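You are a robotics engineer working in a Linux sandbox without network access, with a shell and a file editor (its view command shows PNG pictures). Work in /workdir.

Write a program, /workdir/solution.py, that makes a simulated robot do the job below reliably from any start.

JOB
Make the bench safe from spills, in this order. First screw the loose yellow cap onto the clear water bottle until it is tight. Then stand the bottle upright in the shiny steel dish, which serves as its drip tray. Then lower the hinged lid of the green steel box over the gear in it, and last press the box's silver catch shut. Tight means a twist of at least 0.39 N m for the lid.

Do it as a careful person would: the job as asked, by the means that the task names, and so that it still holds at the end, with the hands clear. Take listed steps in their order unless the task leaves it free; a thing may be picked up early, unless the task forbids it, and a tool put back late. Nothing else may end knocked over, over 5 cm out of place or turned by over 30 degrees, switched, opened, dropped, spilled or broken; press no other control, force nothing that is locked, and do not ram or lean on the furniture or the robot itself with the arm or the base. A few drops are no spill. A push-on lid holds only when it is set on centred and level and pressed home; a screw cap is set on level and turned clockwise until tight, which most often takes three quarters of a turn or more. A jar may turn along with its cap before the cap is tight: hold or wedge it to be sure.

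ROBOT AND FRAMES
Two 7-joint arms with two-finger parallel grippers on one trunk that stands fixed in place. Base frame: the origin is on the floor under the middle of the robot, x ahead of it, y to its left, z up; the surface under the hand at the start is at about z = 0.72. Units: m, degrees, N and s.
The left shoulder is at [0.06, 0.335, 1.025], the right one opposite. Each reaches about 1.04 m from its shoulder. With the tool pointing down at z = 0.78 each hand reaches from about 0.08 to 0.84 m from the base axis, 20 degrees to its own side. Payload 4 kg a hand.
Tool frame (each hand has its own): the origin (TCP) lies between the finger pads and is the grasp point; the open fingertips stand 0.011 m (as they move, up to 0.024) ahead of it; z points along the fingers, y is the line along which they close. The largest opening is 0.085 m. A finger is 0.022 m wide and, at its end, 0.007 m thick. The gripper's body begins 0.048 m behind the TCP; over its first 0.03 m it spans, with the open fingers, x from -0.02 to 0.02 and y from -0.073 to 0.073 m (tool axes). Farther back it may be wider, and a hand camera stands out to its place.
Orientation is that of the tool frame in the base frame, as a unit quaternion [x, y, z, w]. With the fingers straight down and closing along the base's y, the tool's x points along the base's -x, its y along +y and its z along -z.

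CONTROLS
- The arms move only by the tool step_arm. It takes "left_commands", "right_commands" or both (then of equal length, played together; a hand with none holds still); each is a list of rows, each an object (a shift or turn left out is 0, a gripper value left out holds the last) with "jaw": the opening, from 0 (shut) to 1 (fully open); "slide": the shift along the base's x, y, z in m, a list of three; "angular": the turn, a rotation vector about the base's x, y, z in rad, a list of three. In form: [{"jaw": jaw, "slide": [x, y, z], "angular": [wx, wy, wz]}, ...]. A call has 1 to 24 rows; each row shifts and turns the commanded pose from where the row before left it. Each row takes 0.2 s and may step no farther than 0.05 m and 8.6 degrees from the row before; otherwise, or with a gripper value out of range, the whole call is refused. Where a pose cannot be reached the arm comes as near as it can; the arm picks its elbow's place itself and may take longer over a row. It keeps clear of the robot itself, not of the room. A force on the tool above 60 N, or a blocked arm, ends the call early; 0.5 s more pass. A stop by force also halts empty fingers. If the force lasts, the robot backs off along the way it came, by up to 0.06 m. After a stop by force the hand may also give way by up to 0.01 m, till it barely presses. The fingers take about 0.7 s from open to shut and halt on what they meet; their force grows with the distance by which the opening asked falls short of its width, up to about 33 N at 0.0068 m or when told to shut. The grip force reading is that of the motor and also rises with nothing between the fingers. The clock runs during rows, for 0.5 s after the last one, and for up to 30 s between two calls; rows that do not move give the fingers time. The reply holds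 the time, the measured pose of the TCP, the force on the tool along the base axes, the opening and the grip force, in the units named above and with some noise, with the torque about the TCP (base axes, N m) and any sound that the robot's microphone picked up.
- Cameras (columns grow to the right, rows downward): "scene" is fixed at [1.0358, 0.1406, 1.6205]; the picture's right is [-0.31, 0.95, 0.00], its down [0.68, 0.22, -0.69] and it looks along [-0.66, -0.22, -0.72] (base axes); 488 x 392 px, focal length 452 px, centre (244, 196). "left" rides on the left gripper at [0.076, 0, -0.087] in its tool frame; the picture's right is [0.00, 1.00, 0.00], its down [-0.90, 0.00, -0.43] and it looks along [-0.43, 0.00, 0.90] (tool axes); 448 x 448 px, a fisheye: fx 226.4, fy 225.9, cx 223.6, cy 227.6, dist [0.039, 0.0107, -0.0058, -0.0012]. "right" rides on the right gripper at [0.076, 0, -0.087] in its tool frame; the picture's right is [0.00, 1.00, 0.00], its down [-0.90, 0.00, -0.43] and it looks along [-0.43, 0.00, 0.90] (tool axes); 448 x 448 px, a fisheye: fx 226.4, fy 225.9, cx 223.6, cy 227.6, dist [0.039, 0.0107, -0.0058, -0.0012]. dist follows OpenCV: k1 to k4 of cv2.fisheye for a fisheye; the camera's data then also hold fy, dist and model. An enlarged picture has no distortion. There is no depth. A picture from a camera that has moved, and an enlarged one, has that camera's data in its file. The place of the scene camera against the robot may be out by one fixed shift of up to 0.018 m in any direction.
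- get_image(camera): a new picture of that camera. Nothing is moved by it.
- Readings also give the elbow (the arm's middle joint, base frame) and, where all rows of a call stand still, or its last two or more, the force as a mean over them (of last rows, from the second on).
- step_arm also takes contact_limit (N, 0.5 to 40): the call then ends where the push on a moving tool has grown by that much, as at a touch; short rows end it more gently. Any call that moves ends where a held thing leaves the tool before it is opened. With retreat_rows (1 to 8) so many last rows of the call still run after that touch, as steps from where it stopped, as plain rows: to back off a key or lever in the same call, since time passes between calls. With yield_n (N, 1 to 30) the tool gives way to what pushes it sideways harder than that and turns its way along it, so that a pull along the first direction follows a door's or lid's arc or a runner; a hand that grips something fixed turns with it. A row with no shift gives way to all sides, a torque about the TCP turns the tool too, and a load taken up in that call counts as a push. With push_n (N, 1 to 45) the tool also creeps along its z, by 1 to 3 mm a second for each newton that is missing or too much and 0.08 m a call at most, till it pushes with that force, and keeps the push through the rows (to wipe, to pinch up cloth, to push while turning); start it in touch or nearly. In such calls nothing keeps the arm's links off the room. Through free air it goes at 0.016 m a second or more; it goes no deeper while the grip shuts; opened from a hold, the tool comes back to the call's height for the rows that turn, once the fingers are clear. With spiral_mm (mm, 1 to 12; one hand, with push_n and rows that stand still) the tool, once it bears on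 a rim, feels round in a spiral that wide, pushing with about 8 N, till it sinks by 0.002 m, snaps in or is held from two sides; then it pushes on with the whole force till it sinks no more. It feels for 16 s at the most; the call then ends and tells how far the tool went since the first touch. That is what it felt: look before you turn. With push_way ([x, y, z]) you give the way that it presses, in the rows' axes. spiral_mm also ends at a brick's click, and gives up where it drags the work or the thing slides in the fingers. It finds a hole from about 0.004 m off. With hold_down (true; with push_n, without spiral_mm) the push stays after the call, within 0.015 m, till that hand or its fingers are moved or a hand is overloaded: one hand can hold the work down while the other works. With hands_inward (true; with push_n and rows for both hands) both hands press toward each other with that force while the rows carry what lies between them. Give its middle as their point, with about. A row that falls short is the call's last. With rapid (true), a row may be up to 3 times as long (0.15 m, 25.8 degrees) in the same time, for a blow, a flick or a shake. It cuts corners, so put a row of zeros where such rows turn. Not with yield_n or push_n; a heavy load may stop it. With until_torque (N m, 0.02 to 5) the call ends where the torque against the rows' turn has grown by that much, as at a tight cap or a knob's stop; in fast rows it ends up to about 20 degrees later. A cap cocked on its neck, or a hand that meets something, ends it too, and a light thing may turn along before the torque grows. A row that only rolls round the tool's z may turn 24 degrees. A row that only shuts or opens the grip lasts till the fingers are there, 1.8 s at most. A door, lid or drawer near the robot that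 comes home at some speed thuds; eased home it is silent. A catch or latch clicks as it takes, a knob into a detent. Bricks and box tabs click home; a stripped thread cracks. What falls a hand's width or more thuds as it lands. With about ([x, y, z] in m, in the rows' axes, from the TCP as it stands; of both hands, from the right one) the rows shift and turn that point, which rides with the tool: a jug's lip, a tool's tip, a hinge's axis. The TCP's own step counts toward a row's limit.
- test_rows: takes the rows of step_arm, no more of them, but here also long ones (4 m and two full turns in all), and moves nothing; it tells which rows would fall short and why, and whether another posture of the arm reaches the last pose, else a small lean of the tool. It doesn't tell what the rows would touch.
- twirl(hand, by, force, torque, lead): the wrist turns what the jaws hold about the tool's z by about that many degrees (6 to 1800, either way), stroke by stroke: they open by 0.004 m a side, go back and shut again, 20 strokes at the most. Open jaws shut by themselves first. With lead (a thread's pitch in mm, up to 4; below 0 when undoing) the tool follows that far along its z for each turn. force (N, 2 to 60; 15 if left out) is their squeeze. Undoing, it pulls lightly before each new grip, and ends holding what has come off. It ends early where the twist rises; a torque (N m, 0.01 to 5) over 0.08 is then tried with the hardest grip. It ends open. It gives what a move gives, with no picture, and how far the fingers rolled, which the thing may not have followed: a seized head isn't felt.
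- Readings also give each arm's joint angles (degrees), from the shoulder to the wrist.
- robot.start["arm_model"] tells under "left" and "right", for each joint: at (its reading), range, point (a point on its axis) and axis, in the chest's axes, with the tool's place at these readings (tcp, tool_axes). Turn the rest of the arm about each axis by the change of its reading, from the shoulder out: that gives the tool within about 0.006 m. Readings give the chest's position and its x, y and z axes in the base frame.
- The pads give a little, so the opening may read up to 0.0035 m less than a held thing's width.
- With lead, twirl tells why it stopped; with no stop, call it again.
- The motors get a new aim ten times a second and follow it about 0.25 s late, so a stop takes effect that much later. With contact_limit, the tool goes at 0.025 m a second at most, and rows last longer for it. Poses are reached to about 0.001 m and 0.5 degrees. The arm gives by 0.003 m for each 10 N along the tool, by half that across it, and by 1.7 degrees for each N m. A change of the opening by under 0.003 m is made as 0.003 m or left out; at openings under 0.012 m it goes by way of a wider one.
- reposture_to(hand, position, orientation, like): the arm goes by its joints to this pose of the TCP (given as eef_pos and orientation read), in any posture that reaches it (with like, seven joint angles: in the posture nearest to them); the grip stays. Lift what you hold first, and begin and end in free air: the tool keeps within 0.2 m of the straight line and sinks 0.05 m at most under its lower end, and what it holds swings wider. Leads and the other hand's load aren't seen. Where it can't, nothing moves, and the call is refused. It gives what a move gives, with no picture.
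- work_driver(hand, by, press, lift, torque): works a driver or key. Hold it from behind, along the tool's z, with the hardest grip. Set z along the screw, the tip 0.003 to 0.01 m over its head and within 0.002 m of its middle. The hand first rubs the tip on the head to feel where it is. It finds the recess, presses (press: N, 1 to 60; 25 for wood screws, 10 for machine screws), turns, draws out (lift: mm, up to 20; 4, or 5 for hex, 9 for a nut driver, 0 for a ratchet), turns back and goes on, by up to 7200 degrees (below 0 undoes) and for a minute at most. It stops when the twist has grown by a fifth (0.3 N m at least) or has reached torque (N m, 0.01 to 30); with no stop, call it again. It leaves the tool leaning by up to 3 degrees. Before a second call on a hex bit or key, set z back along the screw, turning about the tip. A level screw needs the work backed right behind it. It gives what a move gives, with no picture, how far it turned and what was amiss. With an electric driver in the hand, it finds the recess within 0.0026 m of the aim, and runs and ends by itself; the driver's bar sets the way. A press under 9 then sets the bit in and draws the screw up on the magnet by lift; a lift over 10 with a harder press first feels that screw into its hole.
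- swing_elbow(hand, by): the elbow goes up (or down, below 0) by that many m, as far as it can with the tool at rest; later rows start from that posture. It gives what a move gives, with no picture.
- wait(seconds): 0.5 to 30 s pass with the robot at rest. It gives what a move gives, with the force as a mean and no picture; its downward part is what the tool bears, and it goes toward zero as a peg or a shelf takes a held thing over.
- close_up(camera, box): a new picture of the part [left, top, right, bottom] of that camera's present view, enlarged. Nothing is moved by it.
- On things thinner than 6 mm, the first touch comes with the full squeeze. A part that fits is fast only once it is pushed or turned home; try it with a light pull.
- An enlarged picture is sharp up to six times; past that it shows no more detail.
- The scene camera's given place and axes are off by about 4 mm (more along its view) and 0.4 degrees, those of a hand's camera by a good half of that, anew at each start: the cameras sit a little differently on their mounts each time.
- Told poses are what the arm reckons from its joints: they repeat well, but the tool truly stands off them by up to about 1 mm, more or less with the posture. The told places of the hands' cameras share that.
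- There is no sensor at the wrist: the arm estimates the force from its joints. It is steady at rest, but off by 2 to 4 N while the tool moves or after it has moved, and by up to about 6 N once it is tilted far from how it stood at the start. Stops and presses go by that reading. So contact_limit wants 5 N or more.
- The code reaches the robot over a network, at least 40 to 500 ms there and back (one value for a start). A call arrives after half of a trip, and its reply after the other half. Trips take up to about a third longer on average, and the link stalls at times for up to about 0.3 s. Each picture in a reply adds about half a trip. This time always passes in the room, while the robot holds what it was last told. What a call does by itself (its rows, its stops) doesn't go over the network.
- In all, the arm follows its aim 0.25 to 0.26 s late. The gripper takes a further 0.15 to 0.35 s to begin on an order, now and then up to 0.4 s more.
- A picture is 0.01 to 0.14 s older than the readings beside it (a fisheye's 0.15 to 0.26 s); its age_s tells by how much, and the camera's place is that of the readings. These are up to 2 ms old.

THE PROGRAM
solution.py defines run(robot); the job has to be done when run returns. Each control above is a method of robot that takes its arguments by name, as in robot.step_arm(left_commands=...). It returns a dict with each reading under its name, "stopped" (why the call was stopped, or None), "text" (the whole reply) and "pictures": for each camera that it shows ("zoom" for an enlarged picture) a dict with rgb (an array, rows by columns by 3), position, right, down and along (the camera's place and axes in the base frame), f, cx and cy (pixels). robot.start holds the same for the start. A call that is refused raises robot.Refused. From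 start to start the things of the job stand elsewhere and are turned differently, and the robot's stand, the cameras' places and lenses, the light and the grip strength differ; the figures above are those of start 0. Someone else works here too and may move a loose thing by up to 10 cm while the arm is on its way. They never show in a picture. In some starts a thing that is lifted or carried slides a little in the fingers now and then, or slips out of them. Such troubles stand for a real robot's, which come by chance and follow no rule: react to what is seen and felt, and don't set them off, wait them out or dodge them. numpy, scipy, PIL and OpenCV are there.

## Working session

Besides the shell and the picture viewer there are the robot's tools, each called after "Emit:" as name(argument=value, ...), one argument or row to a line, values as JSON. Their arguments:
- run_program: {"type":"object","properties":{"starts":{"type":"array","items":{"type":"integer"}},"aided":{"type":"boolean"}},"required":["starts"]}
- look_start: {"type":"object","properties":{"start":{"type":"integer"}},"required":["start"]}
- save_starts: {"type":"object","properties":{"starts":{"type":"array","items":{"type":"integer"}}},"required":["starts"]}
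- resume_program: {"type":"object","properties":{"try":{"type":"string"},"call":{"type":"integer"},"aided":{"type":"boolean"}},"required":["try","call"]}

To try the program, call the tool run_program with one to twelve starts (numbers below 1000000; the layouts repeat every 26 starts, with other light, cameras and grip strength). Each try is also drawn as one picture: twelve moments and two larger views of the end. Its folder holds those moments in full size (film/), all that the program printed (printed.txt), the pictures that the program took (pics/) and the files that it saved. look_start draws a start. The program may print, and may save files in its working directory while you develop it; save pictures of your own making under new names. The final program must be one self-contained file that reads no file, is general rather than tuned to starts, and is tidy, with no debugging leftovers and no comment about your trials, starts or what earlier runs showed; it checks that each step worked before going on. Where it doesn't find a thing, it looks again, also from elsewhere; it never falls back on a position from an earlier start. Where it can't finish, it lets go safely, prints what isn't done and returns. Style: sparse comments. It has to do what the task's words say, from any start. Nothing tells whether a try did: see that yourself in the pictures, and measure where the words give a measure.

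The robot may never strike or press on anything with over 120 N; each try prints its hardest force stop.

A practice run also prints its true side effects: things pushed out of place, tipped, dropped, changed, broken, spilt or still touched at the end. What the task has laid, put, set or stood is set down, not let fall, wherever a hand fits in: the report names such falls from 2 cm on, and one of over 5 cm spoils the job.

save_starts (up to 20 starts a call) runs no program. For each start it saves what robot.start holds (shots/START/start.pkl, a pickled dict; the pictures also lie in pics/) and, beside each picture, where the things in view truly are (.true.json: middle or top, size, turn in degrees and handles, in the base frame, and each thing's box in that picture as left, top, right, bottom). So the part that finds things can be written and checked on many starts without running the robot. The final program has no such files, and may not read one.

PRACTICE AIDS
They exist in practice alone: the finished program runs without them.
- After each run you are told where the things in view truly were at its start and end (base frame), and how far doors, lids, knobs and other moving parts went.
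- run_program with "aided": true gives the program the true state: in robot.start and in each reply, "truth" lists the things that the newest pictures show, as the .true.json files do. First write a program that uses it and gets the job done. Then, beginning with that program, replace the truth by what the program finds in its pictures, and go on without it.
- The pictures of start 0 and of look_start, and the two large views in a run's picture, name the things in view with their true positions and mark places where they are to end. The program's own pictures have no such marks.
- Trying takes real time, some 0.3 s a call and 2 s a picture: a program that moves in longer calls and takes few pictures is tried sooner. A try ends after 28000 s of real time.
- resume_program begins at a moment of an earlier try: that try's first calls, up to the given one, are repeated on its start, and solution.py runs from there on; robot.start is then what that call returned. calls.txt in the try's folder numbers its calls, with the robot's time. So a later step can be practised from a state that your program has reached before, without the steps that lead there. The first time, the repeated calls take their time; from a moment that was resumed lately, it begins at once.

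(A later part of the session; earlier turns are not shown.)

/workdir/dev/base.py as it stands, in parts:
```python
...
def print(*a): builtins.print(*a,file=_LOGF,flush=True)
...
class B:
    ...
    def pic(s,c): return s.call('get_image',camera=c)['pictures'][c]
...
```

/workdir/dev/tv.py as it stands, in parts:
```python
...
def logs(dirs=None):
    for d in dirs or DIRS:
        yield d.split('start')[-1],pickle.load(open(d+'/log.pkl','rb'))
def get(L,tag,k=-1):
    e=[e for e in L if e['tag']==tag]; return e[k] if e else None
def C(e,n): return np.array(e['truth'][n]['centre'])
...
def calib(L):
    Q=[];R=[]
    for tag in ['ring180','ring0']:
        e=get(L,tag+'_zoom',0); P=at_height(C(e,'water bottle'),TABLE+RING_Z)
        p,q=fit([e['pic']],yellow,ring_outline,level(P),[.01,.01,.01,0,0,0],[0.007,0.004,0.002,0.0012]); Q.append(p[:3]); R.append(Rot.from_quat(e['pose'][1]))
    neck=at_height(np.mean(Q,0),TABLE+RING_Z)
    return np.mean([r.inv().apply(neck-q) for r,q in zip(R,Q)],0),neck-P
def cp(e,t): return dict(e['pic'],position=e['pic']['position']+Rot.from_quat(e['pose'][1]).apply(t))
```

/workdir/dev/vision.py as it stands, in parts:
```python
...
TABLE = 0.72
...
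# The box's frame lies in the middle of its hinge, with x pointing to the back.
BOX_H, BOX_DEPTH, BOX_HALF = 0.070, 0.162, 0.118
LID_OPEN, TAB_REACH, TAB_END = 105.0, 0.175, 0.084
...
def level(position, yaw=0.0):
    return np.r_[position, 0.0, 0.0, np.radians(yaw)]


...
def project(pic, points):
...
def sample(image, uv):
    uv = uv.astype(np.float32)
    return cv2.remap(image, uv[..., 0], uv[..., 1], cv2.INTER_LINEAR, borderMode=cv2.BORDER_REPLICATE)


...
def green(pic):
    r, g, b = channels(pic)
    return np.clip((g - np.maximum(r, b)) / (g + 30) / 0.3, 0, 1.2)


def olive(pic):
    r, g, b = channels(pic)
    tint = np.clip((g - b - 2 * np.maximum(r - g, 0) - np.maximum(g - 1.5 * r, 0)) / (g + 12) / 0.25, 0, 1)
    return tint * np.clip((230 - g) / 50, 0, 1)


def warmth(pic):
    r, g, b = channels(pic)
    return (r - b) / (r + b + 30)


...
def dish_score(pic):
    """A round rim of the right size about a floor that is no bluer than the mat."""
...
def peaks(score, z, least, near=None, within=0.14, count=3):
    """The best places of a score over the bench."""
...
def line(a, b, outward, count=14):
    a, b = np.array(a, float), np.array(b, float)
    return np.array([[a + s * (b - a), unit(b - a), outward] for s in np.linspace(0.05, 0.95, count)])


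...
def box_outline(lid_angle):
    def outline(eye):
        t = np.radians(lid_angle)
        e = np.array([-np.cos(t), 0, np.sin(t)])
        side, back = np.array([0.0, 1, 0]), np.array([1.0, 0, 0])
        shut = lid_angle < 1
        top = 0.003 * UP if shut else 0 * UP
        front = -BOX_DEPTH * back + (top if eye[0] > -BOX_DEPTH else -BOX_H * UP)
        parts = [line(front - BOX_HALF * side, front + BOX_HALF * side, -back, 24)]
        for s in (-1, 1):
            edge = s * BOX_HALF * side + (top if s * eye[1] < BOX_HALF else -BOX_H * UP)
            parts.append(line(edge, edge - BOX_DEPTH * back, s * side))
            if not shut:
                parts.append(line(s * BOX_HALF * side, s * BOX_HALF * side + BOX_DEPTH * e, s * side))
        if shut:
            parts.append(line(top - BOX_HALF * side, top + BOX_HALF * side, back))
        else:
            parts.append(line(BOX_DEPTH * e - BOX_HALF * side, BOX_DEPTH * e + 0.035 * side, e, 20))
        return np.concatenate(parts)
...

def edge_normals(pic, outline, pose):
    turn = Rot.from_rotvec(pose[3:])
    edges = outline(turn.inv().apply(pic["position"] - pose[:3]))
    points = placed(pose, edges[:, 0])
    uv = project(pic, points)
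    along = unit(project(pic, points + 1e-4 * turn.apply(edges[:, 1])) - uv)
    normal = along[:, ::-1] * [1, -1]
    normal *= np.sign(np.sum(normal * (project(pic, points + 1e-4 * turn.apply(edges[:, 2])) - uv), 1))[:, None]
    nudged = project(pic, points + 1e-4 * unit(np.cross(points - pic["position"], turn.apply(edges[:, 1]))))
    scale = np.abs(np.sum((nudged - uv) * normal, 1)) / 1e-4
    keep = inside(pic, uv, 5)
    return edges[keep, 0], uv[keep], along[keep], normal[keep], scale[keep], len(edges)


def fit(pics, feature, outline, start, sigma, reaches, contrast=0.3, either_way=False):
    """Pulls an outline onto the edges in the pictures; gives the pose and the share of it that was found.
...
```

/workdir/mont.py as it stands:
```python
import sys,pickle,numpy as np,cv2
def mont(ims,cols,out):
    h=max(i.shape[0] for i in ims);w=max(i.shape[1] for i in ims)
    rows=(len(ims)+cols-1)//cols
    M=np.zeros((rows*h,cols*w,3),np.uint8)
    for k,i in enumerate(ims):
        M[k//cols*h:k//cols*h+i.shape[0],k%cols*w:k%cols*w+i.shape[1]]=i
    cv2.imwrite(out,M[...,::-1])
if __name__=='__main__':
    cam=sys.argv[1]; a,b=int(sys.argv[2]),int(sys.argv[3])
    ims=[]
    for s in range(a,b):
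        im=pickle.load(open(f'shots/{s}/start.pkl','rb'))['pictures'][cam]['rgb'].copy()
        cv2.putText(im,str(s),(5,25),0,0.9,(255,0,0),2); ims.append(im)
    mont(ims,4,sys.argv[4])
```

View /workdir/pics/a.png

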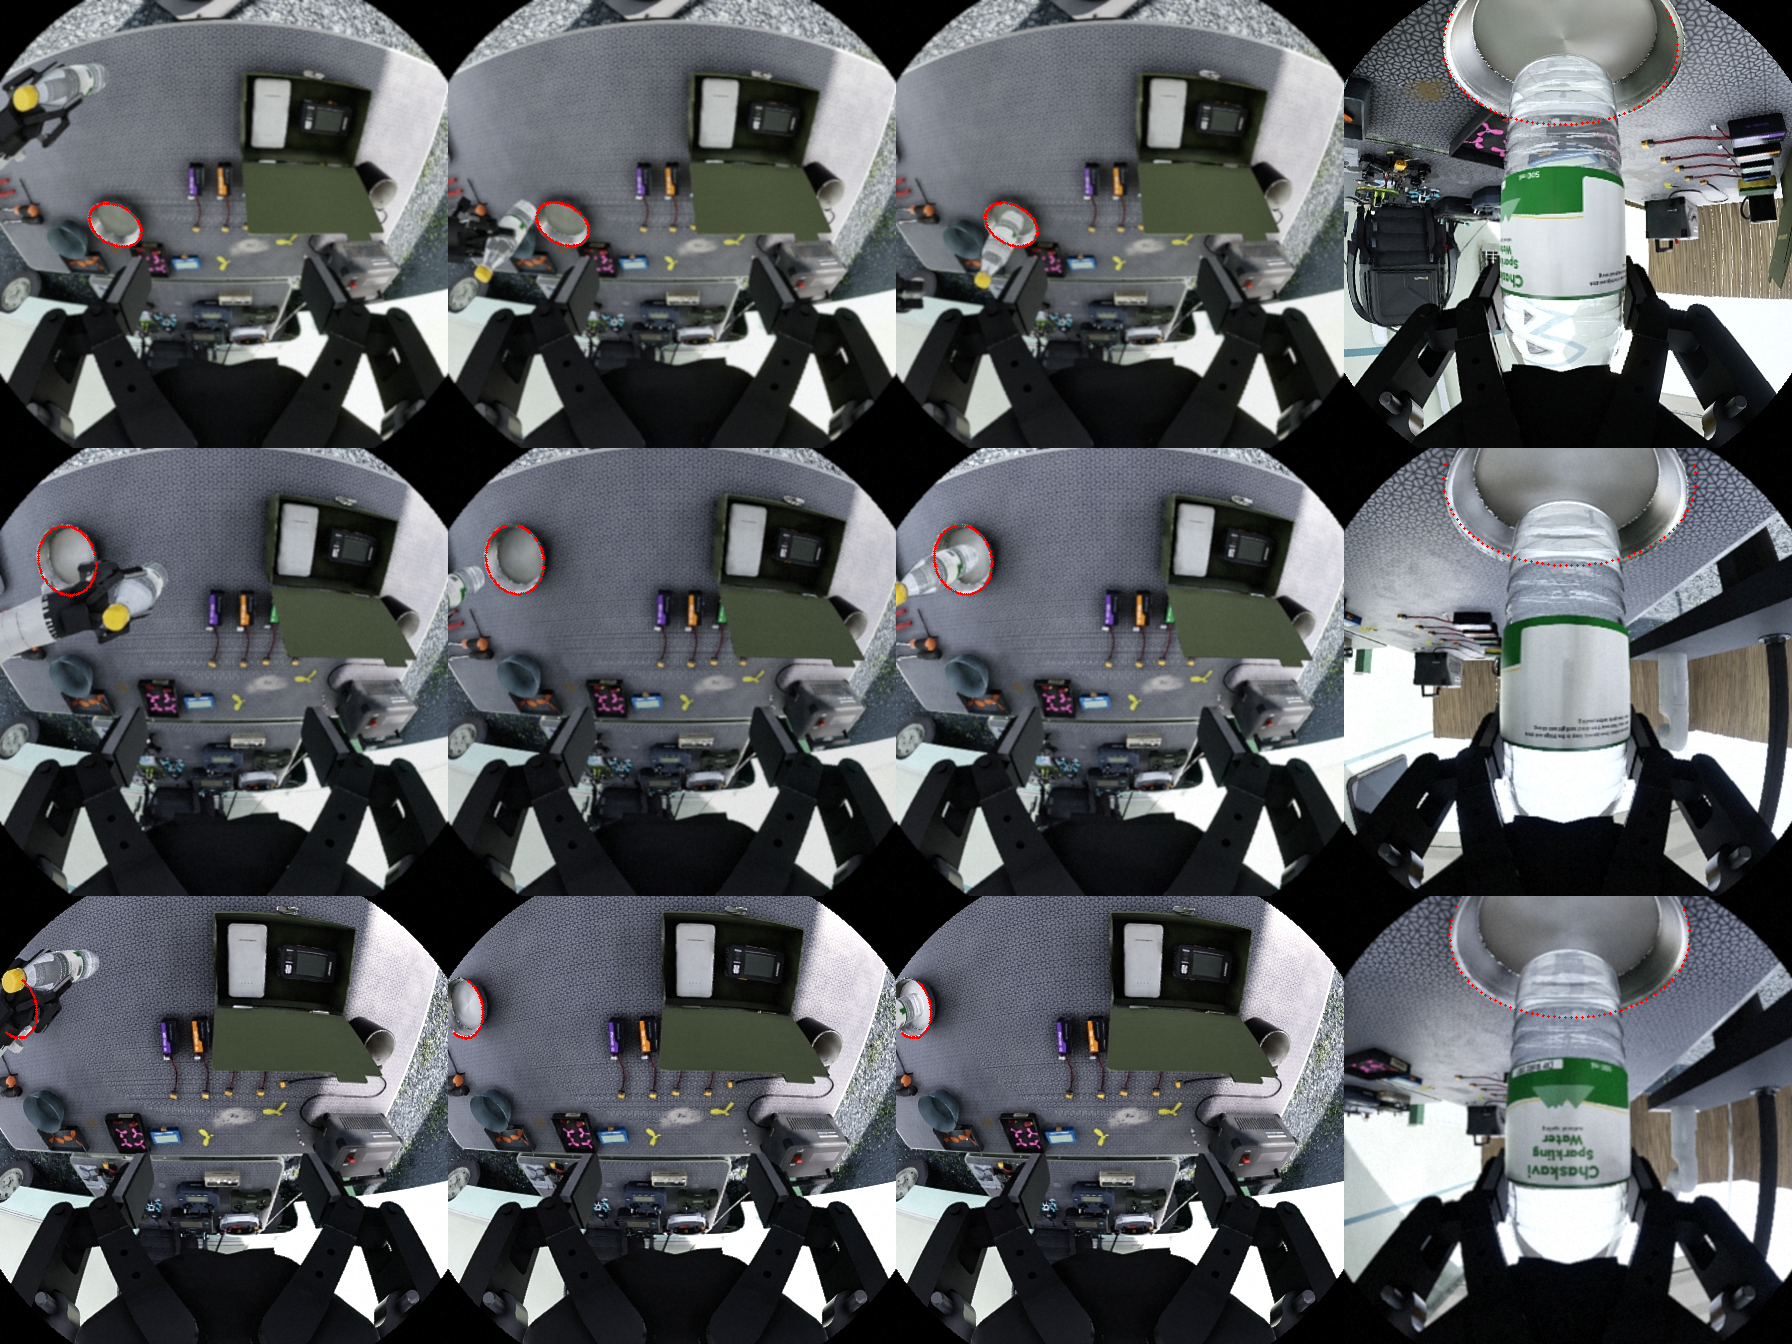

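```bash
cd /workdir/dev && python3 - <<'E'
s=open('vision.py').read()
s=s.replace("BOX_H, BOX_DEPTH, BOX_HALF = 0.070, 0.162, 0.118","BOX_H, BOX_DEPTH, BOX_HALF = 0.070, 0.161, 0.117")
s=s.replace("parts.append(line(top - BOX_HALF * side, top + BOX_HALF * side, back))","parts.append(line(top - 0.002 * back - BOX_HALF * side, top - 0.002 * back + BOX_HALF * side, back))")
s=s.replace("line(BOX_DEPTH * e - BOX_HALF * side, BOX_DEPTH * e + 0.035 * side, e, 20)","line(0.1625 * e - BOX_HALF * side, 0.1625 * e + 0.035 * side, e, 20)")
s=s.replace('''def edge_normals(''','''def tongue_outline(eye):
    """The part of the shut catch that lies over the lid, about the catch's pivot."""
    sides = [line((0.0095, w, 0), (0.0175, w, 0), (0, np.sign(w), 0), 10) for w in (-0.005, 0.005)]
    return np.concatenate([*sides, line((0.021, -0.002, 0), (0.021, 0.002, 0), (1, 0, 0), 4)])


def edge_normals(''')
s=s.replace('''def warmth(pic):''','''def not_olive(pic):
    return 1 - olive(pic)


def warmth(pic):''')
open('vision.py','w').write(s)
E
cat > t7.py <<'E'
from tv import *
Z=[]
for s,L in logs():
    e=get(L,'held'); pic=e['pic']; b=C(e,'water bottle'); eye=pic['position']-b
    a=np.arctan2(eye[1],eye[0])+np.radians(np.arange(-60,61,5)); zs=np.arange(0.04,0.13,0.0005)
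    P=np.stack(np.broadcast_arrays(b[0]+0.032*np.cos(a)[:,None],b[1]+0.032*np.sin(a)[:,None],TABLE+zs[None]),-1)
    g=sample(green(pic),project(pic,P)); m=np.percentile(g,30,axis=0); on=zs[m>0.12]; lo=zs[(m>0.5*m[zs<0.08].max())&(zs<0.08)]; hi=zs[(m>0.5*m[zs>0.1].max())&(zs>0.1)]
    t,d=calib(L); out=[]
    for tag in ['catch0','catch1']:
        e=get(L,tag+'_zoom'); c=np.array(e['truth']['battery box catch']['pivot'])
        p,q=fit([cp(e,t)],not_olive,tongue_outline,level(c+[0,0,0.003]),[.003,.003,0,0,0,0.3],[0.005,0.003,0.002,0.0015])
        out.append('%s %s %.1f q%.2f true %.1f'%(tag,(p[:2]-c[:2])*1000,np.degrees(p[5]),q,e['truth']['battery box catch']['now']))
    print(s,'label',(lo.min()*1000).round(1),(lo.max()*1000).round(1),(hi.min()*1000).round(1),(hi.max()*1000).round(1),m[zs>0.1].max().round(2),*out)
    e=get(L,'surveyD')
    if e: sc=dish_score(e['pic']); print('     dish false',[ (p[:2]*100).round() for p in peaks(sc,0,0.38)],(C(e,'steel parts dish')[:2]*100).round())
E
python3 t7.py
```

```text
10 label 65.5 68.5 113.0 114.0 0.16 catch0 [0. 0.] 0.0 q0.00 true 90.0 catch1 [ 1.6 -0.1] -0.4 q1.00 true -0.0
     dish false [array([ 80., -19.]), array([53., 30.]), array([49., 30.])] [ 80. -19.]
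2 label 65.5 68.0 113.0 113.5 0.19 catch0 [0. 0.] 0.0 q0.00 true 90.0 catch1 [ 1.4 -0. ] -2.8 q1.00 true 2.8
     dish false [array([ 50., -23.]), array([48., 34.])] [ 50. -22.]
3 label 62.5 64.0 113.0 113.0 0.0 catch0 [0. 0.] 0.0 q0.00 true 90.0 catch1 [-0.6  0.1] 0.4 q1.00 true -0.0
     dish false [array([48., 30.]), array([ 59., -32.])] [ 60. -33.]
4 label 64.0 66.0 110.0 110.5 0.41 catch0 [0. 0.] 0.0 q0.00 true 90.0 catch1 [ 1.7 -0.3] -0.3 q1.00 true -0.0
     dish false [array([43., 34.])] [ 48. -23.]
5 label 66.5 76.5 110.5 111.0 0.17 catch0 [0. 0.] 0.0 q0.00 true 90.0 catch1 [1.1 0.5] -0.0 q1.00 true -0.0
     dish false [array([44., 25.])] [ 46. -39.]
6 label 67.5 69.5 112.5 113.5 0.26 catch0 [0. 0.] 0.0 q0.00 true 90.0 catch1 [ 1.3 -0.1] -0.5 q1.00 true -0.0
     dish false [array([53., 30.]), array([ 57., -31.]), array([ 92., -10.])] [ 57. -31.]
7 label 65.5 69.0 111.5 112.0 0.22 catch0 [0. 0.] 0.0 q0.00 true 90.0 catch1 [ 2.1 -0.8] -1.1 q1.00 true -0.0
     dish false [array([49., 30.]), array([ 88., -11.])] [ 43. -24.]
9 label 64.0 71.0 110.5 111.5 0.39 catch0 [0. 0.] 0.0 q0.00 true 90.0 catch1 [ 1.9 -0.2] -1.4 q1.00 true -0.0
     dish false [array([87., -6.]), array([48., 34.])] [ 47. -25.]
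1 label 64.5 66.5 111.0 112.0 0.28 catch0 [0. 0.] 0.0 q0.00 true 90.0 catch1 [1.8 1.3] 0.8 q1.00 true -0.0
```

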